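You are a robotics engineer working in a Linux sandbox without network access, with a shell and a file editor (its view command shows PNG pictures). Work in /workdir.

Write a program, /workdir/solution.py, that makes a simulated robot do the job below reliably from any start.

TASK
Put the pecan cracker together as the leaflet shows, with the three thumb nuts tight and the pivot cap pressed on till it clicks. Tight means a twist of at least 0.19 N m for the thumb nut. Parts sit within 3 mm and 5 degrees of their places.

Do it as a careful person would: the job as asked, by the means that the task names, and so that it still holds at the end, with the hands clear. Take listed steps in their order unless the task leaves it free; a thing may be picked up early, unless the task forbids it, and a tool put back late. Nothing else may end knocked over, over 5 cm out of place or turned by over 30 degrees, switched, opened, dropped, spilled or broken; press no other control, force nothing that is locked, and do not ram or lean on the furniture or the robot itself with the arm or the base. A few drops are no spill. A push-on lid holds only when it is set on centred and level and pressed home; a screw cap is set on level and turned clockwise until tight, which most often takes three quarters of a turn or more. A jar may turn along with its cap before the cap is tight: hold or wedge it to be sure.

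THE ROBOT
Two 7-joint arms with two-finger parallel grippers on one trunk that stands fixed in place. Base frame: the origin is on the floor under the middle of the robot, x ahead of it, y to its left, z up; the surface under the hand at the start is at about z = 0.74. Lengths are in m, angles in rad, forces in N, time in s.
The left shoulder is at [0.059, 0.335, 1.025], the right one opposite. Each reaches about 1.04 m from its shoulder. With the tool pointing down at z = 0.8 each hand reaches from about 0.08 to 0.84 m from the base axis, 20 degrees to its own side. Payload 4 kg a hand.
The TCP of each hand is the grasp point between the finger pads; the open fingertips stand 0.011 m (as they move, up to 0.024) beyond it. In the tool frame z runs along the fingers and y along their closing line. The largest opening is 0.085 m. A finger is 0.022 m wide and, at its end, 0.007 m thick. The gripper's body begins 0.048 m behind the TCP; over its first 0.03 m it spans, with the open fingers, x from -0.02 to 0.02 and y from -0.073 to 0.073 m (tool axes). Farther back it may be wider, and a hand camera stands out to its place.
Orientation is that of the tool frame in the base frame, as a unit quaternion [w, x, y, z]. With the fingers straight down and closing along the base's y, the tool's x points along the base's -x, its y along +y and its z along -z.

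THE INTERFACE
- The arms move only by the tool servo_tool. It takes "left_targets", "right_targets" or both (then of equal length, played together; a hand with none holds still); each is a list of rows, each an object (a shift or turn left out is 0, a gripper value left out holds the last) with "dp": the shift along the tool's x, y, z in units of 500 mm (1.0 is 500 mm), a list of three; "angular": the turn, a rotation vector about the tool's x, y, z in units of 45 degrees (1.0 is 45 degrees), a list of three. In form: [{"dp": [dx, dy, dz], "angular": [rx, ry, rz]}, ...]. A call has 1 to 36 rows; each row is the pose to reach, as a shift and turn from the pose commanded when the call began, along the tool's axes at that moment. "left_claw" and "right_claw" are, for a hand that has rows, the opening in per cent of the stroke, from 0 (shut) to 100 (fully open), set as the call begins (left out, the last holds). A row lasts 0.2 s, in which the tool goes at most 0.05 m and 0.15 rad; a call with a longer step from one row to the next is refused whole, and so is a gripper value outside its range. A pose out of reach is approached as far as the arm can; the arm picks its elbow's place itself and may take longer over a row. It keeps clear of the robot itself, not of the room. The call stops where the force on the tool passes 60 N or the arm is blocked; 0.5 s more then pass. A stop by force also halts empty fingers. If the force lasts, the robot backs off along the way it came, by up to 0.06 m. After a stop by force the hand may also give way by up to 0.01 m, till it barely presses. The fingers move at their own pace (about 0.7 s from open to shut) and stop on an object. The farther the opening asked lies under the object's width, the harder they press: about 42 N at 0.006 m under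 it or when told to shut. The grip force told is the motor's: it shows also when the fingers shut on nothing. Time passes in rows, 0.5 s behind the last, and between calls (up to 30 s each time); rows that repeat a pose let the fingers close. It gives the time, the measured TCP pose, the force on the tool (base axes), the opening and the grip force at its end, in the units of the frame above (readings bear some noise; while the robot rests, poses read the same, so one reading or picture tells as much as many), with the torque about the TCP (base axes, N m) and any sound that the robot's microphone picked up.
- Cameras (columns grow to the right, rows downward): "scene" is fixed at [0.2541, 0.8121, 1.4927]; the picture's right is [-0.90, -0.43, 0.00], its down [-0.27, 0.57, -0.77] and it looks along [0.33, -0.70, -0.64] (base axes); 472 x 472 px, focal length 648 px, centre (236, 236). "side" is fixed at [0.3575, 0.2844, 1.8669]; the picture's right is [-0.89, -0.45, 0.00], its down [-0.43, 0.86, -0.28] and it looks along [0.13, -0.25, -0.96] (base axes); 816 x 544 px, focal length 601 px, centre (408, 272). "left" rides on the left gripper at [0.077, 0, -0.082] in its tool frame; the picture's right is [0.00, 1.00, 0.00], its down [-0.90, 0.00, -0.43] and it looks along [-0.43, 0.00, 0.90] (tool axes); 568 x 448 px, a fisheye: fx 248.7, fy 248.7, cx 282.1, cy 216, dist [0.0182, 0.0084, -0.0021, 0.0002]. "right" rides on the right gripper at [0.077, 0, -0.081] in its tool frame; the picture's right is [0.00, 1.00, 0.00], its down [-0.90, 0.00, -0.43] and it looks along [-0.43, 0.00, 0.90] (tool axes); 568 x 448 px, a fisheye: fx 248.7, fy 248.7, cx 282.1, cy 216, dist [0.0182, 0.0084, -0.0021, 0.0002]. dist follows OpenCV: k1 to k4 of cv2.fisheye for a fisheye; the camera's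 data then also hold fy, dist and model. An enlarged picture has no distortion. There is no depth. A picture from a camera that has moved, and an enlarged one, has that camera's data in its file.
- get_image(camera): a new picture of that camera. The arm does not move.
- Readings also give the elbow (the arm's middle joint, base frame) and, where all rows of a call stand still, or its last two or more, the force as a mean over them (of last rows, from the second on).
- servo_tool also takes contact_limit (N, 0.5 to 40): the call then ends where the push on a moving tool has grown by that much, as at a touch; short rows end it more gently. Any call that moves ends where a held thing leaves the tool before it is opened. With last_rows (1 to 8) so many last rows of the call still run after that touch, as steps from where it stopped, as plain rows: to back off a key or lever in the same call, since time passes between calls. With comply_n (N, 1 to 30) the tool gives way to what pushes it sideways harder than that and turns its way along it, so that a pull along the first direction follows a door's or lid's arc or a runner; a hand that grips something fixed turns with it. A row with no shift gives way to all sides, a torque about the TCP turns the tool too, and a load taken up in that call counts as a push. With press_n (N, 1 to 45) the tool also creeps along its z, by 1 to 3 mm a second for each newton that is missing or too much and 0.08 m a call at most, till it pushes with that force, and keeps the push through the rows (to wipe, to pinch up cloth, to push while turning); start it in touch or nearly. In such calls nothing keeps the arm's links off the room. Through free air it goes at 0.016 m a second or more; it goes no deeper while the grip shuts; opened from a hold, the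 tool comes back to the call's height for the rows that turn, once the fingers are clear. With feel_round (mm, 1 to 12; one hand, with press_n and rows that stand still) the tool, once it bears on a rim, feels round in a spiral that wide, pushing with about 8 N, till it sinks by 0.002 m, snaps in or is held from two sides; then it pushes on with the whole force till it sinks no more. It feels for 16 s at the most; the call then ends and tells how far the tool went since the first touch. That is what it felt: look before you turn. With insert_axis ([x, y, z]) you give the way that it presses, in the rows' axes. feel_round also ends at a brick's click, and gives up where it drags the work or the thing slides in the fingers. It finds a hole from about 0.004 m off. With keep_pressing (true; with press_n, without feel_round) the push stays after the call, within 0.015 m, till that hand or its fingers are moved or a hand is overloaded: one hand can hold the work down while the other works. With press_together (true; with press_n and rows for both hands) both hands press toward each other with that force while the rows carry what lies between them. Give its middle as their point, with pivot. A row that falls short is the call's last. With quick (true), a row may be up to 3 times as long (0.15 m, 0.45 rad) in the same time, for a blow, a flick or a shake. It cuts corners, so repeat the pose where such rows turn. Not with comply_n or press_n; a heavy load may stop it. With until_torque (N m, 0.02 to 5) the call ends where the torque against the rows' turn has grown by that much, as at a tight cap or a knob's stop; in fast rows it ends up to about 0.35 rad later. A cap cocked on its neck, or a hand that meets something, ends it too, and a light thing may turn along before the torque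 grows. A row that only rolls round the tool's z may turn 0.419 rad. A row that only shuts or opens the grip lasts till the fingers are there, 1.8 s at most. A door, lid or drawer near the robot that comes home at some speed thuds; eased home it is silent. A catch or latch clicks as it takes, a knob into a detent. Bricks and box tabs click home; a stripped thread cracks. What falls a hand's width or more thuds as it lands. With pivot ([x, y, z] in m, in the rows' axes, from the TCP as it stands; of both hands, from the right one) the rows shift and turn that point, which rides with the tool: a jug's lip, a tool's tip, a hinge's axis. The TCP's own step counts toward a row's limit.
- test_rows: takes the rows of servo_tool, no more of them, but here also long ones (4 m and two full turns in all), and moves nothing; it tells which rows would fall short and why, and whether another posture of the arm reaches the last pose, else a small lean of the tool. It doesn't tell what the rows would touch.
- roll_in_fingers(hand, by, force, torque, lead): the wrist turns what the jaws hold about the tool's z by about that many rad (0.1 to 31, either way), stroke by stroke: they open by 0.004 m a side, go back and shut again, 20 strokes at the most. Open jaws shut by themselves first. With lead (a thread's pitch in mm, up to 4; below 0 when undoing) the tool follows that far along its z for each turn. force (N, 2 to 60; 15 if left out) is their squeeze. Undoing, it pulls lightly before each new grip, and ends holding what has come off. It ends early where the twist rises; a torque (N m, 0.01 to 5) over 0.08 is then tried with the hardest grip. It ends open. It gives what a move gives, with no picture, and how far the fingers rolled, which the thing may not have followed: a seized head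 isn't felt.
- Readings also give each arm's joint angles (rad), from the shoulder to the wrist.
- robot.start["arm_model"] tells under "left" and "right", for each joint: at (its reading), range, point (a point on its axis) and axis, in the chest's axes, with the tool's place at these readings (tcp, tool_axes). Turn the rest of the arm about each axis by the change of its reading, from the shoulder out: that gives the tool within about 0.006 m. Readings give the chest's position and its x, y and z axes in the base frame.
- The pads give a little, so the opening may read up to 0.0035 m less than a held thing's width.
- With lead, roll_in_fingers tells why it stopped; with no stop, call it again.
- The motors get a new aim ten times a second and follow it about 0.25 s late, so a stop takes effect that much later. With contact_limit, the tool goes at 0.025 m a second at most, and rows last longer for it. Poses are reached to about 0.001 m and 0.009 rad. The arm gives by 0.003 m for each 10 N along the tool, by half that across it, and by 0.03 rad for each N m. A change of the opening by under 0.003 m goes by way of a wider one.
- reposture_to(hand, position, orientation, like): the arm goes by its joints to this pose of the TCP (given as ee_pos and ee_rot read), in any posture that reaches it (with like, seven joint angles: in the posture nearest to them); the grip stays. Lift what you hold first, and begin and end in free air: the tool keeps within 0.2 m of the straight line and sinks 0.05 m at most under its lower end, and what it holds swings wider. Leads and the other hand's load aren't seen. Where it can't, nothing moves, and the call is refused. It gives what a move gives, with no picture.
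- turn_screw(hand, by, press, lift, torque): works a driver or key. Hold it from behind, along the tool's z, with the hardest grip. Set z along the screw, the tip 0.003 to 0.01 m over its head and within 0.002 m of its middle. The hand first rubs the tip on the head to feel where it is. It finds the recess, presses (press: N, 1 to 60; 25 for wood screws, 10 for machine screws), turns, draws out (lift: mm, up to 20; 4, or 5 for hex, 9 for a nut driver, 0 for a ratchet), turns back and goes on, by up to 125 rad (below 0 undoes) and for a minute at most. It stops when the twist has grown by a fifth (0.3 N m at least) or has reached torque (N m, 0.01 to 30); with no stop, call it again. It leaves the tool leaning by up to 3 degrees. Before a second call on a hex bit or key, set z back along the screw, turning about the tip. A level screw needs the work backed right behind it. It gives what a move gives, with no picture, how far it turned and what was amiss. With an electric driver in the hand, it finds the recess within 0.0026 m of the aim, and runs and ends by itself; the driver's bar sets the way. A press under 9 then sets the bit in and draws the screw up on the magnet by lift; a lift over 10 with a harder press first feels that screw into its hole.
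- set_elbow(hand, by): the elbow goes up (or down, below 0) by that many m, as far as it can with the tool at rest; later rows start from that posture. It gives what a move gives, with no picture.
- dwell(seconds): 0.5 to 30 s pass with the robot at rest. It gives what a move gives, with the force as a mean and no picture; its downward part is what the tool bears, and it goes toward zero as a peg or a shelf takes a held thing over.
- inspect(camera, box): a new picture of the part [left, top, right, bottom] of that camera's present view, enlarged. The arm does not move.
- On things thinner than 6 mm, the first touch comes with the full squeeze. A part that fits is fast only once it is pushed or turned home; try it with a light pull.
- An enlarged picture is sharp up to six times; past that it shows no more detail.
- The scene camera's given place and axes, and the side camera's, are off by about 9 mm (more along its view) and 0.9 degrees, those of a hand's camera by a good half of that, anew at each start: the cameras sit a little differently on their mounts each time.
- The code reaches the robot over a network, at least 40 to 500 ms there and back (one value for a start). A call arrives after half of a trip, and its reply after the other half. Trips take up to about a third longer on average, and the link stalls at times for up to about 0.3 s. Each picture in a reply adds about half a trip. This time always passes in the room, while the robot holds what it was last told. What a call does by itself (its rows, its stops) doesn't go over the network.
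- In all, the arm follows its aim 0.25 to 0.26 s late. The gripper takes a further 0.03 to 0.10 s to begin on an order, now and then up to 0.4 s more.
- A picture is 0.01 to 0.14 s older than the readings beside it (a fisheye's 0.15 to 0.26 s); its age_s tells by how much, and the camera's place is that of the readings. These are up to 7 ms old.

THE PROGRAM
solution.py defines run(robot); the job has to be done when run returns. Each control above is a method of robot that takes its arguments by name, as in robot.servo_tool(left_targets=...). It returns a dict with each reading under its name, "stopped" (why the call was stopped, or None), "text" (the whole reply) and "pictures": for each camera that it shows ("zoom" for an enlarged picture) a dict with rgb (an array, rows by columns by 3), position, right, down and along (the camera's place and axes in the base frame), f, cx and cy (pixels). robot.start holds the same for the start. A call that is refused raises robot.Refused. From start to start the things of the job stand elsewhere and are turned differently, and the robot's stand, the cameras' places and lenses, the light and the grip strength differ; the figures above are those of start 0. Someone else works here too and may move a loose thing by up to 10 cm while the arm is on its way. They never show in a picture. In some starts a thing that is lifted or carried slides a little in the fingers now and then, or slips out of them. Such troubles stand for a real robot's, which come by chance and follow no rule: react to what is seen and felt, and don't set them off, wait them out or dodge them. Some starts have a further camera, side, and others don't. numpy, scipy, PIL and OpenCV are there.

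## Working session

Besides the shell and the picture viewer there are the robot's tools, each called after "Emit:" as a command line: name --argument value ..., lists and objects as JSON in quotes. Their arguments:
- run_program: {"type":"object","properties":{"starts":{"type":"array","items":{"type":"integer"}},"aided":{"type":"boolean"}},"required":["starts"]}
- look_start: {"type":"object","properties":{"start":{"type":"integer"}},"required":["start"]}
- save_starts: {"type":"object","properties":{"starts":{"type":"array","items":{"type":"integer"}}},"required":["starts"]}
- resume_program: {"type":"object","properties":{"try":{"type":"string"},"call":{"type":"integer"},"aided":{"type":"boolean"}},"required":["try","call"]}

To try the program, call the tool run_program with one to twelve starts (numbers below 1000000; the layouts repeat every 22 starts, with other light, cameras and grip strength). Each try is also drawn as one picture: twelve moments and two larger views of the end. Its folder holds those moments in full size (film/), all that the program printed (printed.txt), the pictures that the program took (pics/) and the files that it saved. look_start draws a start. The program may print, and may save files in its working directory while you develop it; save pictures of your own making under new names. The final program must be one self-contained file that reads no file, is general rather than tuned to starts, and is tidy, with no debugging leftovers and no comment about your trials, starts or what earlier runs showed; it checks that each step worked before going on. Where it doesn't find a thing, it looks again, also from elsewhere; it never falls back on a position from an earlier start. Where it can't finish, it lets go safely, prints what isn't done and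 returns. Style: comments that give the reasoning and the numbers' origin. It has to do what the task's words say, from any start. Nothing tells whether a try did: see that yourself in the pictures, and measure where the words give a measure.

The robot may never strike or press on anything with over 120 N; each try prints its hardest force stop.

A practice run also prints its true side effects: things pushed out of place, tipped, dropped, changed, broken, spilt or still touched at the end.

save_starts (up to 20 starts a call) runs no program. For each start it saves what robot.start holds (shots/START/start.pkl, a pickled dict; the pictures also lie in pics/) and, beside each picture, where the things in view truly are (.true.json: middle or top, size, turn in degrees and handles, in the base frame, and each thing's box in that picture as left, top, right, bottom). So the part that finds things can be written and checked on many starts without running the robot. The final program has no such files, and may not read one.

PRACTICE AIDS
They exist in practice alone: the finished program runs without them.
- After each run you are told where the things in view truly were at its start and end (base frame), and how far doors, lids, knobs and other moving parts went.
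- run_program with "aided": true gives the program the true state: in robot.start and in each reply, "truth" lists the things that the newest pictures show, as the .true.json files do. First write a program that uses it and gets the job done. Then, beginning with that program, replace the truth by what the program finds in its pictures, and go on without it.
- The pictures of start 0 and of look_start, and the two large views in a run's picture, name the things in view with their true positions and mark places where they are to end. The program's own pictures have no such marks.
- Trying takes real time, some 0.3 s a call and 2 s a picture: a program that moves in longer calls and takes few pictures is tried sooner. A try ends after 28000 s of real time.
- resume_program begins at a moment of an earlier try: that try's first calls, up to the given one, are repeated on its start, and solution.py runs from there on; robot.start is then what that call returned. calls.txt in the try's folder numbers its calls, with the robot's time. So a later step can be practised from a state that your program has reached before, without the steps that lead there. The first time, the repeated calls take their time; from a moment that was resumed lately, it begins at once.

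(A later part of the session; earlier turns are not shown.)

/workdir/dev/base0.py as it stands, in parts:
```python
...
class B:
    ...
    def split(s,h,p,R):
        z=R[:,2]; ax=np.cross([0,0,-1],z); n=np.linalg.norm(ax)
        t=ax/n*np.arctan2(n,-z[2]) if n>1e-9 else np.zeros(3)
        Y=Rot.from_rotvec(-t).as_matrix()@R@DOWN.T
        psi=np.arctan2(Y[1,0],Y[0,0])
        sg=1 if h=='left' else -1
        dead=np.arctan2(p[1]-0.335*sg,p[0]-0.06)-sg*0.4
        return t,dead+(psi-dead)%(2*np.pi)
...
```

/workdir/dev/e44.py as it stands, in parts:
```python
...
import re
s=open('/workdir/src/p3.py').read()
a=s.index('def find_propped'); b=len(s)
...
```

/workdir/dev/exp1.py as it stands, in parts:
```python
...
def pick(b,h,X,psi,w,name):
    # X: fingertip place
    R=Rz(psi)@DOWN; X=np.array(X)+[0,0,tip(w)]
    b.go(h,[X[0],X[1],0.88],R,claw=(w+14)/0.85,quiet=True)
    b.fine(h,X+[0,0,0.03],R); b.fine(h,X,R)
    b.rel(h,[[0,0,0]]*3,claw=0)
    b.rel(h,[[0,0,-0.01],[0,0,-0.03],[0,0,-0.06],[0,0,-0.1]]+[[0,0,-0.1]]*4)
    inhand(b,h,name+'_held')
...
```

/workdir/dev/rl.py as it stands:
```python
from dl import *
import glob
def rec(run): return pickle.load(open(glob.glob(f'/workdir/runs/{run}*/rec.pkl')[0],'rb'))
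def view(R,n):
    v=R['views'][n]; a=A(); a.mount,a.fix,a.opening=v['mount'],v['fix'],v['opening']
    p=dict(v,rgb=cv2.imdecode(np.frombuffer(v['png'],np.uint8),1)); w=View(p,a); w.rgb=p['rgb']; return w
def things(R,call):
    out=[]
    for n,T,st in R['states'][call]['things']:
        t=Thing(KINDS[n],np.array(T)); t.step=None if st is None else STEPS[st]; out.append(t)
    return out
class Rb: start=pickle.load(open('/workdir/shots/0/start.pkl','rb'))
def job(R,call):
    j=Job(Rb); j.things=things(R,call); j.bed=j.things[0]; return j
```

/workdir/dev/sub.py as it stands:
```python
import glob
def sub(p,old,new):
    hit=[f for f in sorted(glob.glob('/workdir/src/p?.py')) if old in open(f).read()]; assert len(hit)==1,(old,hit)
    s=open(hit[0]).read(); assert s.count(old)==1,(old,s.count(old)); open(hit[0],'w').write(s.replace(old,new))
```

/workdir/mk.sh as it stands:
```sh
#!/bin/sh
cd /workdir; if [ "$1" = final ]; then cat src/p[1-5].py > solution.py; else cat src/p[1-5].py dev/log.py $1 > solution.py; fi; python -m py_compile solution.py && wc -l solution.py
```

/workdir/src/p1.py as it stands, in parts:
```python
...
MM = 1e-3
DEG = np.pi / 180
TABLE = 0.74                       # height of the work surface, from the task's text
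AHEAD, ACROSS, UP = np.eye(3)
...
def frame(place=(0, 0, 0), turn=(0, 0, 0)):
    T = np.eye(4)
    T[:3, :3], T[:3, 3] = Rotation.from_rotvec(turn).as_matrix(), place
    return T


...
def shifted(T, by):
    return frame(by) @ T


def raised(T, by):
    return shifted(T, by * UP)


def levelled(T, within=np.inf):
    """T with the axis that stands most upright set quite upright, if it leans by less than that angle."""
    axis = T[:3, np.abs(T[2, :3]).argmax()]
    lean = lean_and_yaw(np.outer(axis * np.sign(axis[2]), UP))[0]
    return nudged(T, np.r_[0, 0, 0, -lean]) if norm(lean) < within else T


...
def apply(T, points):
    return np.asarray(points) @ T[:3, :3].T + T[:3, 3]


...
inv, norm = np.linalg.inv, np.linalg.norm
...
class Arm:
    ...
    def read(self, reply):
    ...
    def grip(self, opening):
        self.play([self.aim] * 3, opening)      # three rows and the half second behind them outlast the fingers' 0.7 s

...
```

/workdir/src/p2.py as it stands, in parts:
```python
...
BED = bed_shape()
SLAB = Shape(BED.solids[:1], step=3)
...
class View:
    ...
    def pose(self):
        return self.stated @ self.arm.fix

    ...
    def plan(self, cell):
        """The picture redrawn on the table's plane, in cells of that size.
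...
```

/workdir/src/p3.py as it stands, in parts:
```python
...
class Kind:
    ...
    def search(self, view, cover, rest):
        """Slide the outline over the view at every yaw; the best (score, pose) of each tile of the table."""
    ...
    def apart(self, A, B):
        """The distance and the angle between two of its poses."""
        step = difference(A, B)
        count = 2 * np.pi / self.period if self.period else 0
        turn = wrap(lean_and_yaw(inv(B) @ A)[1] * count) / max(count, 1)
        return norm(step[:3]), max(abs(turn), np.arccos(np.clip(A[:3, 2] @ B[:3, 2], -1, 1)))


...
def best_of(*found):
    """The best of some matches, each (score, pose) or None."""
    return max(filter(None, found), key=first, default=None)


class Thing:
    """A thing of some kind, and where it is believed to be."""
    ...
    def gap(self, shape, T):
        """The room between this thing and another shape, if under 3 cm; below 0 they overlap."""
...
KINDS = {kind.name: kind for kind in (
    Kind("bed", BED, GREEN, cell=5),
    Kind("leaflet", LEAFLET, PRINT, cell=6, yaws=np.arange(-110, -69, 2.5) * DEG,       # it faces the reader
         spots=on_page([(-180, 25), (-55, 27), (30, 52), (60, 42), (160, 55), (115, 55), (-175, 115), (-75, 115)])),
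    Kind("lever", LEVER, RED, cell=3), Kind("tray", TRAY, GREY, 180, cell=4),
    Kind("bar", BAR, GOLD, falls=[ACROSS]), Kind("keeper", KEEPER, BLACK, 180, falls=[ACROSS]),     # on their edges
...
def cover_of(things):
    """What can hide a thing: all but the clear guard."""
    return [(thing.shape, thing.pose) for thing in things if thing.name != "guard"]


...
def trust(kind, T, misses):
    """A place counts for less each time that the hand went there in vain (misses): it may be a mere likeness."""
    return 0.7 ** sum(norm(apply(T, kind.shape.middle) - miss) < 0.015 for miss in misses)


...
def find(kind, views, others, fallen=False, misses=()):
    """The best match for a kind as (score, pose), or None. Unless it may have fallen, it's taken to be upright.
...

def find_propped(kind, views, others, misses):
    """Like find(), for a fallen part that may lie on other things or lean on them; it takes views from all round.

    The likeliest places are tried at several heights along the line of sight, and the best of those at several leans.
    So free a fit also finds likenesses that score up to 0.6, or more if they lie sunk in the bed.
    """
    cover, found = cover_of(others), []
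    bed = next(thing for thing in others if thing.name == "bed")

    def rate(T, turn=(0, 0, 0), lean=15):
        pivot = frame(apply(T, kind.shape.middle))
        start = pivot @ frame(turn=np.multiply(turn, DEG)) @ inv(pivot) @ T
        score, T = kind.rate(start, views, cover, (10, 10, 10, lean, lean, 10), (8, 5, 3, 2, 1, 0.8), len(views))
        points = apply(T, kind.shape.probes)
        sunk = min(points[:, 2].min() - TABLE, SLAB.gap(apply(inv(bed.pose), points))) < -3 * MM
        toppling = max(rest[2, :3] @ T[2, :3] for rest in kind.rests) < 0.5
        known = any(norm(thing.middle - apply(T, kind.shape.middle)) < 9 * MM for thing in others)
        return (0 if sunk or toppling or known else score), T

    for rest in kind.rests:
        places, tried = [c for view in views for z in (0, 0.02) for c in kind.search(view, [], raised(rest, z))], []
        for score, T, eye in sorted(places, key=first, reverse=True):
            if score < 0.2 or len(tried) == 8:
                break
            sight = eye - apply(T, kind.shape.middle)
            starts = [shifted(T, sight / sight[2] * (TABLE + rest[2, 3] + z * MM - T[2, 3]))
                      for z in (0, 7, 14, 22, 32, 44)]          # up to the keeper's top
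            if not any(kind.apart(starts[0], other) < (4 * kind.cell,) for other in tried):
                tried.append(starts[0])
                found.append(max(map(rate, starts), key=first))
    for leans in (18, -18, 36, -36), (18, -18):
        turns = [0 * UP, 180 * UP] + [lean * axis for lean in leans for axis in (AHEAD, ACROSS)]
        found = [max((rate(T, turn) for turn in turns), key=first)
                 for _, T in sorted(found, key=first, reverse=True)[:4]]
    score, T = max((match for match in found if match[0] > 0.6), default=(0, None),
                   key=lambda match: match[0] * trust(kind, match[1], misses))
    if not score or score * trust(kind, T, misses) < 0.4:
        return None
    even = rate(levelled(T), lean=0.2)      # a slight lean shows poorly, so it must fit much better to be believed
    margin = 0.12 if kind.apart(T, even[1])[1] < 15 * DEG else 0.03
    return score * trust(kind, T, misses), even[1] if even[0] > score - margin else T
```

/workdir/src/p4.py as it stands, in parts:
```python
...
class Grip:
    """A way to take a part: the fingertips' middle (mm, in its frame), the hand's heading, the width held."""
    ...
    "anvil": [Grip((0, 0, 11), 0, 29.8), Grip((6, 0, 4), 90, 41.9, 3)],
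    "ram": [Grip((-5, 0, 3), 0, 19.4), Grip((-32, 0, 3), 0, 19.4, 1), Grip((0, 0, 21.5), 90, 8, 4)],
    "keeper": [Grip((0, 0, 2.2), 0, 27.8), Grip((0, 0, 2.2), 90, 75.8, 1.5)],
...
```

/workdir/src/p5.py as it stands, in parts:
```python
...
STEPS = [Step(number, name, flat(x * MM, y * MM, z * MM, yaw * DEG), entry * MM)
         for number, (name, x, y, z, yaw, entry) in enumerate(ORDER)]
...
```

```bash
cd /workdir/dev; cat > e48.py <<'E'
from sub import sub
s=open('/workdir/src/p3.py').read()
a=s.index('def find_propped')
s=s[:a]+'''def find_propped(kind, views, others, misses):
    """Like find(), for a fallen part that may lie on other things or lean on them; it takes views from all round.

    The likeliest places are tried at several heights along the line of sight, and the best of those at several leans.
    So free a fit also finds likenesses: they score under 0.6 as a rule, or else lie sunk in another thing.
    """
    cover, found = cover_of(others), []

    def rate(T, turn=(0, 0, 0), lean=15):
        pivot = frame(apply(T, kind.shape.middle))
        start = pivot @ frame(turn=np.multiply(turn, DEG)) @ inv(pivot) @ T
        score, T = kind.rate(start, views, cover, (10, 10, 10, lean, lean, 10), (8, 5, 3, 2, 1, 0.8), len(views))
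        edges = apply(T, kind.shape.points)         # its edges alone, as a stud may well stand in one of its holes
        sunk = min(edges[:, 2].min() - TABLE, *(shape.gap(apply(inv(X), edges)) for shape, X in cover)) < -3 * MM
        toppling = max(rest[2, :3] @ T[2, :3] for rest in kind.rests) < 0.5
        known = any(norm(thing.middle - apply(T, kind.shape.middle)) < 9 * MM for thing in others)
        return (0 if sunk or toppling or known else score), T

    for rest in kind.rests:
        places, tried = [c for view in views for z in (0, 0.02) for c in kind.search(view, [], raised(rest, z))], []
        for score, T, eye in sorted(places, key=first, reverse=True):
            if score < 0.2 or len(tried) == 8:
                break
            sight = eye - apply(T, kind.shape.middle)
            starts = [shifted(T, sight / sight[2] * (TABLE + rest[2, 3] + z * MM - T[2, 3]))
                      for z in (0, 7, 14, 22, 32, 44)]          # up to the keeper's top
            if not any(kind.apart(starts[0], other) < (4 * kind.cell,) for other in tried):
                tried.append(starts[0])
                found.append(max(map(rate, starts), key=first))
    for leans in (18, -18, 36, -36), (18, -18):
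        turns = [0 * UP, 180 * UP] + [lean * axis for lean in leans for axis in (AHEAD, ACROSS)]
        found = [max((rate(T, turn) for turn in turns), key=first)
                 for _, T in sorted(found, key=first, reverse=True)[:4]]

    def believed(score, T):
        """A slight lean shows poorly, so it must fit much better than lying level does."""
        even, level_pose = rate(levelled(T), lean=0.2)
        margin = 0.12 if kind.apart(T, level_pose)[1] < 15 * DEG else 0.03
        return score * trust(kind, T, misses), level_pose if even > score - margin else T

    found = [believed(*match) for match in found if match[0] > 0.6]
    return best_of(*(match for match in found if match[0] > 0.4))
'''
open('/workdir/src/p3.py','w').write(s)
sub('','''Grip((0, 0, 21.5), 90, 8, 4)],''','''Grip((0, 0, 21.5), 90, 8, 4),
            Grip((-32, 0, 5), 90, 79.9, 12)],''')
E
python e48.py; cat > t31.py <<'E'
from rl import *
import re
def rounds(run):
    """(kind, views, next state's call) of each ROUND"""
    out=[];vs=[];call=0
    L=open(glob.glob(f'/workdir/runs/{run}*/log.txt')[0]).read().split('\n')
    for i,l in enumerate(L):
        m=re.search(r'  view (\d+)',l)
        if m: vs.append(int(m[1]))
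        if ' ROUND ' in l:
            nxt=next((re.search(r'call (\d+)',x) for x in L[i:] if re.search(r'call (\d+)',x)),None)
            out.append((l.split()[2],vs[-3:],int(nxt[1]),l))
    return out
def redo(run,pick):
    R=rec(run)
    for name,vn,call,l in pick(rounds(run)):
        j=job(R,call); k=KINDS[name]; m=re.search(r"'([\d.]+)', array\(\[([^\]]*)\]",l); old=apply(j.bed.pose,np.array(eval(m[2]))*MM)
        j.things=[t for t in j.things if not(t.name==name and not t.step and norm(t.middle-old)<0.005)]
        r=find_propped(k,[view(R,n) for n in vn],j.things,[]); msg=''
        if r:
            part=Thing(k,r[1]); j.things.append(part); j.dropped[name]=0
            try: p,_=j.plan(part,j.bed.pose@next(s for s in STEPS if s.name==name).place); msg='plan w %.0f cost %.1f'%(p.grip.width*1e3,p.cost)
            except Trouble as e: msg=str(e)
        print(run,name,'was',m[1],m[2].replace(' ',''),'now',r and ('%.2f'%r[0],apply(inv(j.bed.pose),apply(r[1],k.shape.middle))*1e3,r[1][2,:3]),msg,flush=True)
has=lambda rs:[r for r in rs if 'None' not in r[3].split('[(')[0]]
if sys.argv[1]=='a': redo('044_start615',lambda rs:[r for r in has(rs) if r[0]=='ram'][:2]); redo('044_start616',has); redo('044_start611',lambda rs:has(rs)[:4]+has(rs)[-5:])
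else: redo('044_start612',has); redo('043_start613',has); redo('043_start614',has)
E
export OMP_NUM_THREADS=1 OPENBLAS_NUM_THREADS=1; (timeout 550 python t31.py a > ../out/a.txt 2>&1 &) ; timeout 550 python t31.py b > ../out/b.txt 2>&1; while pgrep -f t31.py >/dev/null; do sleep 3; done; cat ../out/a.txt ../out/b.txt | sed -e 's/array//g' -e 's/  */ /g' -e 's/^04._start//'
```

```text
615 ram was 0.88 -37.87,16.83,41.02 now ('0.73', ([-35.4, 3. , 41.5]), ([0.2, 0.6, 0.7])) neither hand can get at the ram
615 ram was 0.87 -31.98,2.75,27.13 now ('0.72', ([-35.5, 2.8, 41.6]), ([0.2, 0.6, 0.7])) plan w 80 cost 22.6
616 anvil was 0.79 -210.07,75.86,20.31 now ('0.78', ([-210.1, 75.9, 19.8]), ([ 1., 0., -0.])) plan w 30 cost 0.2
616 nut was 0.87 -239.15,15.99,7.26 now ('0.87', ([-239.2, 16. , 7.3]), ([-0., 0., -1.])) plan w 25 cost 0.0
616 ram was 0.86 -5.14,-87.87,9.66 now ('0.85', ([ -5.1, -87.9, 9.7]), ([ 0., 1., -0.])) plan w 80 cost 1.1
616 keeper was 0.81 -56.2,-16.8,25.99 now ('0.81', ([-56.2, -16.8, 26. ]), ([-0.2, 0.1, 1. ])) plan w 76 cost 2.5
616 lever was 0.89 111.73,-68.23,28.24 now ('0.89', ([111.7, -68.2, 28.2]), ([-0. , 0.6, 0.8])) plan w 18 cost 4.4
616 cap was 0.67 61.92,-34.51,25.93 now ('0.70', ([ 62.1, -34.6, 24.9]), ([ 0.7, -0.1, 0.7])) plan w 20 cost 1.3
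616 cap was 0.72 155.46,115.21,21.35 now None 
616 cap was 0.52 214.26,-11.19,10.27 now None 
611 anvil was 0.77 -209.05,-22.41,12.13 now ('0.77', ([-209. , -22.4, 12.1]), ([ 0., -0., 1.])) plan w 30 cost 1.4
611 nut was 0.86 -203.27,46.92,7.61 now ('0.86', ([-203.3, 46.9, 7.6]), ([-0., -0., -1.])) plan w 25 cost 8.0
611 ram was 0.77 -59.88,29.71,47.88 now ('0.77', ([-59.9, 29.7, 47.9]), ([0.2, 0. , 1. ])) plan w 19 cost 1.2
611 keeper was 0.77 -53.97,-24.04,32.87 now ('0.77', ([-54. , -24. , 32.9]), ([0.1, 1. , 0.1])) plan w 76 cost 11.4
611 nut was 0.86 -203.27,46.92,7.61 now ('0.86', ([-203.3, 46.9, 7.6]), ([-0., -0., -1.])) plan w 25 cost 8.0
611 ram was 0.77 -59.88,29.71,47.88 now ('0.77', ([-59.9, 29.7, 47.9]), ([0.2, 0. , 1. ])) plan w 19 cost 1.2
611 keeper was 0.77 -53.97,-24.04,32.87 now ('0.77', ([-54. , -24. , 32.9]), ([0.1, 1. , 0.1])) plan w 76 cost 11.4
611 nut was 0.61 -109.67,20.44,40.93 now None 
611 nut was 0.61 -262.43,-263.07,12.36 now None 
612 anvil was 0.76 -112.9,123.1,14.23 now ('0.75', ([-113.1, 123. , 14.7]), ([-0., -1., 0.])) plan w 42 cost 17.9
612 nut was 0.85 -104.85,-32.78,21.93 now ('0.85', ([-104.8, -32.8, 21.9]), ([ 0., 0., -1.])) plan w 25 cost 2.3
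612 ram was 0.73 18.52,19.04,42.45 now ('0.90', ([18.1, 4.7, 41.1]), ([-0.2, 0.7, 0.6])) plan w 80 cost 0.9
612 ram was 0.59 17.94,3.46,41.85 now ('0.85', ([17.9, 3.5, 41.9]), ([-0.2, 0.8, 0.6])) plan w 80 cost 0.9
612 nut was 0.82 -76.55,-2.24,25.49 now ('0.82', ([-76.6, -2.2, 25.5]), ([1., 0., 0.])) plan w 15 cost 4.9
612 lever was 0.84 154.82,7.15,25.92 now ('0.84', ([154.8, 7.1, 25.9]), ([-0.3, -0.6, 0.7])) plan w 12 cost 0.9
612 bar was 0.84 24.73,-6.39,40.11 now ('0.61', ([20.9, -1.9, 43. ]), ([-0.4, 0.8, 0.4])) plan w 80 cost 1.5
612 guard was 0.87 -17.41,45.16,49.46 now ('0.87', ([-17.4, 45.2, 49.5]), ([-0. , 0.6, 0.8])) plan w 46 cost 0.3
613 nut was 0.88 -173.52,166.81,12.8 now ('0.88', ([-173.5, 166.8, 12.8]), ([ 1., -0., 0.])) plan w 25 cost 14.2
613 ram was 0.90 -36.78,17.21,27.29 now ('0.92', ([-37.8, 3.2, 42.4]), ([0.2, 0.6, 0.7])) plan w 8 cost 6.6
613 lever was 0.86 166.48,33.92,27.95 now ('0.86', ([166.5, 33.9, 28. ]), ([-0.2, -0.3, 1. ])) plan w 12 cost 3.4
613 cap was 0.71 141.38,71.75,10.13 now ('0.74', ([141.4, 71.8, 10.1]), ([ 1., 0., -0.])) plan w 20 cost 8.0
614 anvil was 0.79 -78.99,-86.8,14.84 now ('0.79', ([-79. , -86.8, 14.8]), ([-0., -1., -0.])) plan w 42 cost 8.6
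614 nut was 0.84 -87.26,99.1,8.35 now ('0.84', ([-87.2, 99. , 8.7]), ([ 0., 0., -1.])) plan w 25 cost 0.1
614 ram was 0.80 26.3,85.39,21.13 now ('0.80', ([26.3, 85.4, 21.1]), ([-0., 0., 1.])) plan w 19 cost 3.1
614 keeper was 0.84 26.13,-46.49,28.28 now ('0.84', ([ 26.1, -46.4, 28.4]), ([0., 1., 0.])) plan w 76 cost 8.0
614 cap was 0.76 54.75,-16.47,22.03 now ('0.76', ([ 54.7, -16.5, 22. ]), ([0., 0., 1.])) plan w 20 cost 3.3
614 bar was 0.73 52.27,-33.15,20.31 now ('0.73', ([ 52.3, -33.2, 20.3]), ([-0., -0., 1.])) plan w 19 cost 5.2
614 guard was 0.87 -38.28,-22.04,48.27 now None 
```

```bash
cd /workdir/dev; cat > t32.py <<'E'
import sys; sys.argv=['','x']
src_=open('t31.py').read().split("if sys.argv")[0]; exec(src_)
text=open('/workdir/src/p3.py').read(); text=text[text.index('def find_propped'):].replace("shape.gap(apply(inv(X), edges)) for shape, X in cover)","SLAB.gap(apply(inv(X), edges)) for shape, X in cover[:1])")
exec(text,S.__dict__)
def probe(run,pick):
    R=rec(run)
    for name,vn,call,l in pick(has(rounds(run))):
        j=job(R,call); k=KINDS[name]; m=re.search(r"'([\d.]+)', array\(\[([^\]]*)\]",l); old=apply(j.bed.pose,np.array(eval(m[2]))*MM)
        j.things=[t for t in j.things if not(t.name==name and not t.step and norm(t.middle-old)<0.005)]
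        r=S.find_propped(k,[view(R,n) for n in vn],j.things,[])
        if not r: print(name,None); continue
        e=apply(r[1],k.shape.points)
        D={t.name+str(i):np.min([(apply(inv(t.pose),e)@n.T-o).max(1) for n,o in t.shape.planes],axis=0)*1e3 for i,t in enumerate(j.things)}
        d=np.min(list(D.values()),axis=0); w=min(D,key=lambda k:D[k].min())
        print(run,name,'%.2f'%r[0],apply(inv(j.bed.pose),apply(r[1],k.shape.middle))*1e3,'deepest %.1f in %s; share>1mm %.2f'%(d.min(),w,(d<-1).mean()),l.split('[(')[-1][:60].replace(' ',''),flush=True)
probe('044_start615',lambda rs:[r for r in rs if r[0]=='ram'][:1]); probe('044_start612',lambda rs:[r for r in rs if r[0] in('bar','guard')]); probe('043_start614',lambda rs:rs[-1:]); probe('044_start616',lambda rs:[r for r in rs if r[0]=='cap'][:2]); probe('044_start611',lambda rs:rs[-2:-1])
E
python t32.py
```

```text
044_start615 ram 0.88 [-37.9  16.8  41. ] deepest 0.5 in bed0; share>1mm 0.00 array([-37.,18.,41.]),48)]
044_start612 bar 0.84 [24.7 -6.4 40.1] deepest -0.1 in ram4; share>1mm 0.00 array([26.,-6.,40.]),66)]
044_start612 guard 0.87 [-17.4  45.2  49.5] deepest 2.6 in keeper5; share>1mm 0.00 array([-16.,46.,49.]),35)]
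043_start614 guard 0.87 [-38.3 -22.   48.3] deepest 1.4 in bed0; share>1mm 0.00 array([-38.,-22.,48.]),37)]
044_start616 cap 0.67 [ 61.9 -34.5  25.9] deepest 1.8 in bed0; share>1mm 0.00 array([61.,-34.,22.]),180)]
044_start616 cap 0.72 [155.5 115.2  21.3] deepest -12.5 in leaflet1; share>1mm 0.53 array([-170.,-197.,9.]),90)]
044_start611 nut 0.61 [-109.7   20.4   40.9] deepest -9.9 in anvil2; share>1mm 0.45 array([-112.,13.,47.]),0),(array([-9.,40.,52.]),0
```

```bash
cd /workdir/dev; cat > e49.py <<'E'
from sub import sub
sub('','''    cover, found = cover_of(others), []

    def rate(T, turn''','''    cover, found = cover_of(others), []
    slab = [(SLAB, T) for shape, T in cover if shape is BED]

    def sunk(T, things):
        edges = apply(T, kind.shape.points)         # its edges alone, as a stud may well stand in one of its holes
        return min(edges[:, 2].min() - TABLE, *(shape.gap(apply(inv(X), edges)) for shape, X in things)) < -3 * MM

    def rate(T, turn''')
sub('','''        edges = apply(T, kind.shape.points)         # its edges alone, as a stud may well stand in one of its holes
        sunk = min(edges[:, 2].min() - TABLE, *(shape.gap(apply(inv(X), edges)) for shape, X in cover)) < -3 * MM
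        toppling''','''        toppling''')
sub('','''(0 if sunk or toppling or known else score)''','''(0 if sunk(T, slab) or toppling or known else score)''')
sub('','''    found = [believed(*match) for match in found if match[0] > 0.6]''','''    found = [believed(score, T) for score, T in found if score > 0.6 and not sunk(T, cover)]''')
E
python e49.py; export OMP_NUM_THREADS=1 OPENBLAS_NUM_THREADS=1; (timeout 550 python t31.py a > ../out/a.txt 2>&1 &) ; timeout 550 python t31.py b > ../out/b.txt 2>&1; while pgrep -f t31.py >/dev/null; do sleep 3; done; cat ../out/a.txt ../out/b.txt | sed -e 's/array//g' -e 's/  */ /g' -e 's/^04._start//' | grep "615\|cap\|None\|bar\|guard\|ram"
```

```text
615 ram was 0.88 -37.87,16.83,41.02 now ('0.88', ([-37.9, 16.8, 41. ]), ([ 0.2, -0.7, 0.7])) neither hand can get at the ram
615 ram was 0.87 -31.98,2.75,27.13 now ('0.87', ([-38.2, 17.2, 41.3]), ([ 0.2, -0.7, 0.6])) neither hand can get at the ram
616 ram was 0.86 -5.14,-87.87,9.66 now ('0.85', ([ -5.1, -87.9, 9.7]), ([ 0., 1., -0.])) plan w 80 cost 1.1
616 cap was 0.67 61.92,-34.51,25.93 now ('0.67', ([ 61.9, -34.5, 25.9]), ([-0.4, 0.2, 0.9])) plan w 20 cost 5.2
616 cap was 0.72 155.46,115.21,21.35 now None 
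616 cap was 0.52 214.26,-11.19,10.27 now None 
611 ram was 0.77 -59.88,29.71,47.88 now ('0.77', ([-59.9, 29.7, 47.9]), ([0.2, 0. , 1. ])) plan w 19 cost 1.2
611 ram was 0.77 -59.88,29.71,47.88 now ('0.77', ([-59.9, 29.7, 47.9]), ([0.2, 0. , 1. ])) plan w 19 cost 1.2
611 nut was 0.61 -109.67,20.44,40.93 now None 
611 nut was 0.61 -262.43,-263.07,12.36 now None 
612 ram was 0.73 18.52,19.04,42.45 now ('0.73', ([18.5, 19. , 42.5]), ([-0.2, -0.6, 0.8])) plan w 8 cost 4.0
612 ram was 0.59 17.94,3.46,41.85 now ('0.85', ([17.9, 3.5, 41.9]), ([-0.2, 0.8, 0.6])) plan w 80 cost 0.9
612 bar was 0.84 24.73,-6.39,40.11 now ('0.84', ([24.7, -6.4, 40.1]), ([-0.4, 0.8, 0.4])) plan w 80 cost 1.7
612 guard was 0.87 -17.41,45.16,49.46 now ('0.87', ([-17.4, 45.2, 49.5]), ([-0. , 0.6, 0.8])) plan w 46 cost 0.3
613 ram was 0.90 -36.78,17.21,27.29 now None 
613 cap was 0.71 141.38,71.75,10.13 now ('0.74', ([141.4, 71.8, 10.1]), ([ 1., 0., -0.])) plan w 20 cost 8.0
614 ram was 0.80 26.3,85.39,21.13 now ('0.80', ([26.3, 85.4, 21.1]), ([-0., 0., 1.])) plan w 19 cost 3.1
614 cap was 0.76 54.75,-16.47,22.03 now ('0.76', ([ 54.7, -16.5, 22. ]), ([0., 0., 1.])) plan w 20 cost 3.3
614 bar was 0.73 52.27,-33.15,20.31 now ('0.73', ([ 52.3, -33.2, 20.3]), ([-0., -0., 1.])) plan w 19 cost 5.2
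614 guard was 0.87 -38.28,-22.04,48.27 now ('0.87', ([-38.3, -22. , 48.3]), ([0.1, 0.6, 0.8])) plan w 46 cost 1.0
```

```bash
cd /workdir; ./mk.sh final; awk 'length>120{print FILENAME": "FNR": "length}' solution.py; python -m pyflakes solution.py 2>&1 | head; diff out/final_041.py solution.py | grep -c '^[<>]'; diff out/final_041.py solution.py | grep '^>' | cut -c3-; cp solution.py out/cand.py; cp out/final_041.py solution.py
```

```text
1621 solution.py
solution.py: 649: 121
python3.13: No module named pyflakes
188
def levelled(T, within=np.inf):
    """T with the axis that stands most upright set quite upright, if it leans by less than that angle."""
    lean = lean_and_yaw(np.outer(axis * np.sign(axis[2]), UP))[0]
    return nudged(T, np.r_[0, 0, 0, -lean]) if norm(lean) < within else T
    return Shape(solids, [LABEL.solids[0][1]])
LABEL = Shape([box(-129.25, -38.85, -49.2, -32.85, 13.8, 14.3)])       # on the bed
    def paint_seen(self, T, view, cover):
        """Of each spot in sight, whether it has the paint. Gold that shows before the bed's gold label tells nothing."""
        points, eye = apply(T, self.spots), view.pose[:3, 3]
        telling = view.sees(points, cover)
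        for shape, bed in cover:
            if shape is BED and self.paint is GOLD:
                telling &= ~LABEL.hides(apply(inv(bed), eye), apply(inv(bed), 2 * points - eye), MM)
        return self.painted(view.sample(view.project(points)[None])[0])[telling]

    def rate(self, T, views, cover, doubt, reaches, shown=1):
        """Fit from T. Returns the pose after a score, 0 to 1: edges and paint are right, and so many views show it."""
        T, quality, seen = fit(self.shape, T, views, doubt, reaches, cover)
        hits = np.concatenate([self.paint_seen(T, view, cover) for view in views])
        return quality * min(1, 0.3 + paint) * min(1, seen / (shown * min(4 * self.shape.radius, 0.12))), T
def best_of(*found):
    """The best of some matches, each (score, pose) or None."""
    return max(filter(None, found), key=first, default=None)


        return tuple(max((rest[2, :3] for rest in self.kind.rests), key=self.pose[2, :3].dot).round())
def trust(kind, T, misses):
    """A place counts for less each time that the hand went there in vain (misses): it may be a mere likeness."""
    return 0.7 ** sum(norm(apply(T, kind.shape.middle) - miss) < 0.015 for miss in misses)

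def matches(kind, views, others, rest, reaches, misses):
    """Yields (score, pose) for the likeliest few places of a kind lying so, where no other thing is."""
        score *= trust(kind, T, misses)
    return best_of(*(match for match in found if match[0] > 0.4))


def find_propped(kind, views, others, misses):
    """Like find(), for a fallen part that may lie on other things or lean on them; it takes views from all round.

    The likeliest places are tried at several heights along the line of sight, and the best of those at several leans.
    So free a fit also finds likenesses: they score under 0.6 as a rule, or else lie sunk in another thing.
    """
    cover, found = cover_of(others), []
    slab = [(SLAB, T) for shape, T in cover if shape is BED]

    def sunk(T, things):
        edges = apply(T, kind.shape.points)         # its edges alone, as a stud may well stand in one of its holes
        return min(edges[:, 2].min() - TABLE, *(shape.gap(apply(inv(X), edges)) for shape, X in things)) < -3 * MM

    def rate(T, turn=(0, 0, 0), lean=15):
        pivot = frame(apply(T, kind.shape.middle))
        start = pivot @ frame(turn=np.multiply(turn, DEG)) @ inv(pivot) @ T
        score, T = kind.rate(start, views, cover, (10, 10, 10, lean, lean, 10), (8, 5, 3, 2, 1, 0.8), len(views))
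        toppling = max(rest[2, :3] @ T[2, :3] for rest in kind.rests) < 0.5
        known = any(norm(thing.middle - apply(T, kind.shape.middle)) < 9 * MM for thing in others)
        return (0 if sunk(T, slab) or toppling or known else score), T

    for rest in kind.rests:
        places, tried = [c for view in views for z in (0, 0.02) for c in kind.search(view, [], raised(rest, z))], []
        for score, T, eye in sorted(places, key=first, reverse=True):
            if score < 0.2 or len(tried) == 8:
                break
            sight = eye - apply(T, kind.shape.middle)
            starts = [shifted(T, sight / sight[2] * (TABLE + rest[2, 3] + z * MM - T[2, 3]))
                      for z in (0, 7, 14, 22, 32, 44)]          # up to the keeper's top
            if not any(kind.apart(starts[0], other) < (4 * kind.cell,) for other in tried):
                tried.append(starts[0])
                found.append(max(map(rate, starts), key=first))
    for leans in (18, -18, 36, -36), (18, -18):
        turns = [0 * UP, 180 * UP] + [lean * axis for lean in leans for axis in (AHEAD, ACROSS)]
        found = [max((rate(T, turn) for turn in turns), key=first)
                 for _, T in sorted(found, key=first, reverse=True)[:4]]

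    def believed(score, T):
        """A slight lean shows poorly, so it must fit much better than lying level does."""
        even, level_pose = rate(levelled(T), lean=0.2)
        margin = 0.12 if kind.apart(T, level_pose)[1] < 15 * DEG else 0.03
        return score * trust(kind, T, misses), level_pose if even > score - margin else T

    found = [believed(score, T) for score, T in found if score > 0.6 and not sunk(T, cover)]
    return best_of(*(match for match in found if match[0] > 0.4))
    "ram": [Grip((-5, 0, 3), 0, 19.4), Grip((-32, 0, 3), 0, 19.4, 1), Grip((0, 0, 21.5), 90, 8, 4),
            Grip((-32, 0, 5), 90, 79.9, 12)],
LEANING = 3 * DEG       # a loose part that seems to lean by less is taken to lie level
def makeshifts(kind, up):
    """Shallow holds across a part's body, also off its middle: they only serve to get it out of a tight corner."""
    body = kind.shape.solids[0].reshape(-1, 3) if kind.period else kind.shape.corners / MM
    low, high = body.min(0), body.max(0)
    for line, aside, depth, tilt in itertools.product((*np.eye(3), *-np.eye(3)), (0, 8, -8), (3, 0), TILTS):
        grip = Grip((aside, 0, -depth), 0, abs(line @ (high - low)), abs(aside) / 3 + 3 - depth)
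        if not line @ up:
            axes = frame((low + high) / 2 * MM)
            axes[:3, :3] = np.c_[np.cross(line, up), line, up]
            yield grip.cost + abs(tilt) / (5 * DEG), grip, axes @ grip.tool(0, tilt), up


def proper_holds(kind, up):
    return pinches(kind, up) if up[2] < 1 else (
        (grip.cost + abs(tilt) / (5 * DEG), grip, grip.tool(turned, tilt), UP) for grip in GRIPS[kind.name]
        for turned in (0, np.pi)[:1 + (kind.period > 4)] for tilt in TILTS)


def holds(source, kind, up):
    part, options = Thing(kind, np.eye(4)), source(kind, np.array(up))
def best_plan(arms, part, things, place=None, only=None, source=proper_holds):
    ends = [(levelled(part.pose, LEANING), 10 * MM)] + [(place, SLACK)] * (place is not None)
    options = [option for option in holds(source, part.kind, part.side_up) if only in (None, option[1])]
        self.dropped = {}       # by name: where a part fell; it may lie any way up
                self.held, self.dropped[part.name] = None, part.middle
            found = best_of(*(find(KINDS["bed"], [view], []) for view in views))
            if name == step.name and name in self.dropped and not (found and found[0] > 0.8):
                found = best_of(found, self.look_round(KINDS[name], self.dropped[name]))
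    def look_round(self, kind, point):
        """The best match for a fallen part near a point, in close views from three sides."""
        views = [self.look_down(np.r_[point[:2], TABLE], 0.15, winding) for winding in (0.6, 2.6, 4.6)]
        misses = self.misses[kind.name]
        return best_of(find(kind, views, self.things, True, misses), find_propped(kind, views, self.things, misses))

        """Look for a missing part from close by: where it was, on the bed, then all over, till a match is good."""
        points, found = [*apply(self.bed.pose, [(-0.08, 0, 0), (0.08, 0, 0)])], None
            found = best_of(found, self.look_round(kind, point))
            if found and found[0] > 0.65:
                break
        if not found:
            self.misses[kind.name].clear()      # so it may be at one of those places after all
            raise Trouble(f"no {kind.name} is to be seen")
        self.things.append(Thing(kind, found[1]))
        self.dropped[kind.name] = self.things[-1].middle
        return self.things[-1]
        part.pose = levelled(pose, LEANING)
        if place is not None and part.pose[2, 2] > np.cos(LEANING):
            if pick.arm is None and part.name in self.dropped:
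                pick = best_plan(self.arms, part, things, source=makeshifts)
                if then < 3 or len(spots) >= 7 and min(spots, key=first)[0] < 8:
        above = shifted(take, 0.02 * part.pose[:3, :3] @ part.side_up)      # a leaning part is met square on
        self.move(raised(above, HOVER - 0.02), raised(above, 0.02), opening=width + more * MM, rest=0)
        if self.move(above, take, step=4 * MM, contact_limit=8):
            self.misses[part.name].append(part.middle)
        nut.step, self.dropped["nut"] = None, seat
            part.step, self.dropped[part.name] = None, middle
```

```bash
cd /workdir && cmp solution.py out/final_041.py && echo same; cat mk.sh; awk 'length>120{print FILENAME": "FNR": "$0}' src/*.py; grep -n "def rate" -A14 src/*.py
```

```text
same
#!/bin/sh
cd /workdir; if [ "$1" = final ]; then cat src/p[1-5].py > solution.py; else cat src/p[1-5].py dev/log.py $1 > solution.py; fi; python -m py_compile solution.py && wc -l solution.py
src/p3.py: 82:         """Of each spot in sight, whether it has the paint. Gold that shows before the bed's gold label tells nothing."""
src/p3.py:90:    def rate(self, T, views, cover, doubt, reaches, shown=1):
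src/p3.py-91-        """Fit from T. Returns the pose after a score, 0 to 1: edges and paint are right, and so many views show it."""
src/p3.py-92-        T, quality, seen = fit(self.shape, T, views, doubt, reaches, cover)
src/p3.py-93-        hits = np.concatenate([self.paint_seen(T, view, cover) for view in views])
src/p3.py-94-        paint = hits.sum() / max(len(hits), 4)      # a sliver beside what hides it may be just that thing's edge
src/p3.py-95-        return quality * min(1, 0.3 + paint) * min(1, seen / (shown * min(4 * self.shape.radius, 0.12))), T
src/p3.py-96-
src/p3.py-97-    def settle(self, T, views, cover, reaches):
src/p3.py-98-        """Fit a thing that lies level; what looks nearly the same when turned is tried that way too."""
src/p3.py-99-        count = {"ram": 2, "bar": 2, "anvil": 4}.get(self.name, 1)
src/p3.py-100-        pivot = frame(apply(T, self.shape.middle * (self.name != "anvil", 1, 1)))       # the anvil without its nose
src/p3.py-101-        starts = [pivot @ flat(0, 0, 0, k * 2 * np.pi / count) @ inv(pivot) @ T for k in range(count)]
src/p3.py-102-        doubt = (10, 10, 0.3, 0.2, 0.2, 10) if views[0].arm.calibrated else (10, 10, 12, 1, 1, 10)
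src/p3.py-103-        return max((self.rate(start, views, cover, doubt, reaches) for start in starts), key=first)
src/p3.py-104-
--
src/p3.py:230:    def rate(T, turn=(0, 0, 0), lean=15):
src/p3.py-231-        pivot = frame(apply(T, kind.shape.middle))
src/p3.py-232-        start = pivot @ frame(turn=np.multiply(turn, DEG)) @ inv(pivot) @ T
src/p3.py-233-        score, T = kind.rate(start, views, cover, (10, 10, 10, lean, lean, 10), (8, 5, 3, 2, 1, 0.8), len(views))
src/p3.py-234-        toppling = max(rest[2, :3] @ T[2, :3] for rest in kind.rests) < 0.5
src/p3.py-235-        known = any(norm(thing.middle - apply(T, kind.shape.middle)) < 9 * MM for thing in others)
src/p3.py-236-        return (0 if sunk(T, slab) or toppling or known else score), T
src/p3.py-237-
src/p3.py-238-    for rest in kind.rests:
src/p3.py-239-        places, tried = [c for view in views for z in (0, 0.02) for c in kind.search(view, [], raised(rest, z))], []
src/p3.py-240-        for score, T, eye in sorted(places, key=first, reverse=True):
src/p3.py-241-            if score < 0.2 or len(tried) == 8:
src/p3.py-242-                break
src/p3.py-243-            sight = eye - apply(T, kind.shape.middle)
src/p3.py-244-            starts = [shifted(T, sight / sight[2] * (TABLE + rest[2, 3] + z * MM - T[2, 3]))
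```

```bash
cd /workdir && python - <<'E'
p='src/p3.py'
s=open(p).read()
s=s.replace('"""Of each spot in sight, whether it has the paint. Gold that shows before the bed\'s gold label tells nothing."""','"""Of each spot in sight, whether it has the paint. Gold in front of the bed\'s gold label tells nothing."""')
s=s.replace('"""Fit from T. Returns the pose after a score, 0 to 1: edges and paint are right, and so many views show it."""','"""Fit from T. Returns a score (0 to 1: edges and paint agree, and enough of it shows) and the pose."""')
open(p,'w').write(s)
E
./mk.sh final; awk 'length>120' solution.py; python -m pyflakes solution.py 2>&1 | head; cat dev/chk.py; cat dev/lg.sh; cp solution.py out/cand.py
```

```text
1621 solution.py
python3.13: No module named pyflakes
# lines: start  then x y z yaw (mm, deg) of bed anvil ram keeper lever bar guard nut nut nut cap
import sys,numpy as np,itertools
P=dict(anvil=(-107,12,767,360),ram=(-8,12,774,360),keeper=(-10,12,780,180),lever=(155.5,-5,774,360),bar=(54,12,779,360),guard=(-60,12,774,180),cap=(84,-18,783,0))
N=np.array([(-113,12,787),(-10,40,792),(-10,-16,792)])
for l in sys.stdin:
    w=l.replace(';',' ').split()
    if not w: continue
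    a=np.array(w[1:],float).reshape(11,4); bed=a[0]
    def loc(y):
        c,s=np.cos(np.radians(y)),np.sin(np.radians(y)); d=a[:,:2]-bed[:2]
        return np.c_[d@[c,s],d@[-s,c],a[:,2]]
    def nuts(L): return min((np.linalg.norm(L[7:10][list(p)]-N,axis=1) for p in itertools.permutations(range(3))),key=sum)
    y=min(bed[3]+np.linspace(-.5,.5,21),key=lambda y:(nuts(loc(y))**2).sum()+np.linalg.norm(loc(y)[10]-P['cap'][:3])**2); L=loc(y)
    o=[]
    for i,k in zip((1,2,3,4,5,6,10),P):
        p=P[k]; t=abs((a[i,3]-y+p[3]/2)%p[3]-p[3]/2) if p[3] else 0
        o.append((k,np.linalg.norm(L[i]-p[:3]),t))
    o.append(('nuts',nuts(L).max(),0)); d=max(o,key=lambda x:x[1]); t=max(o,key=lambda x:x[2])
    print(w[0],'OK ' if d[1]<3 and t[2]<5 else 'BAD','worst %s %.1f mm, %s %.1f deg |'%(d[0],d[1],t[0],t[2]),' '.join('%s %.1f'%(k[:3],e) for k,e,_ in o))
#!/bin/sh
# condensed log
sed -e 's/np.float64//g' -e 's/array//g' -e 's/  */ /g' -e 's/\[ /[/g' -e 's/ \]/]/g' -e 's/ truetilt 0//' $1/log.txt | grep -v ' view '
```

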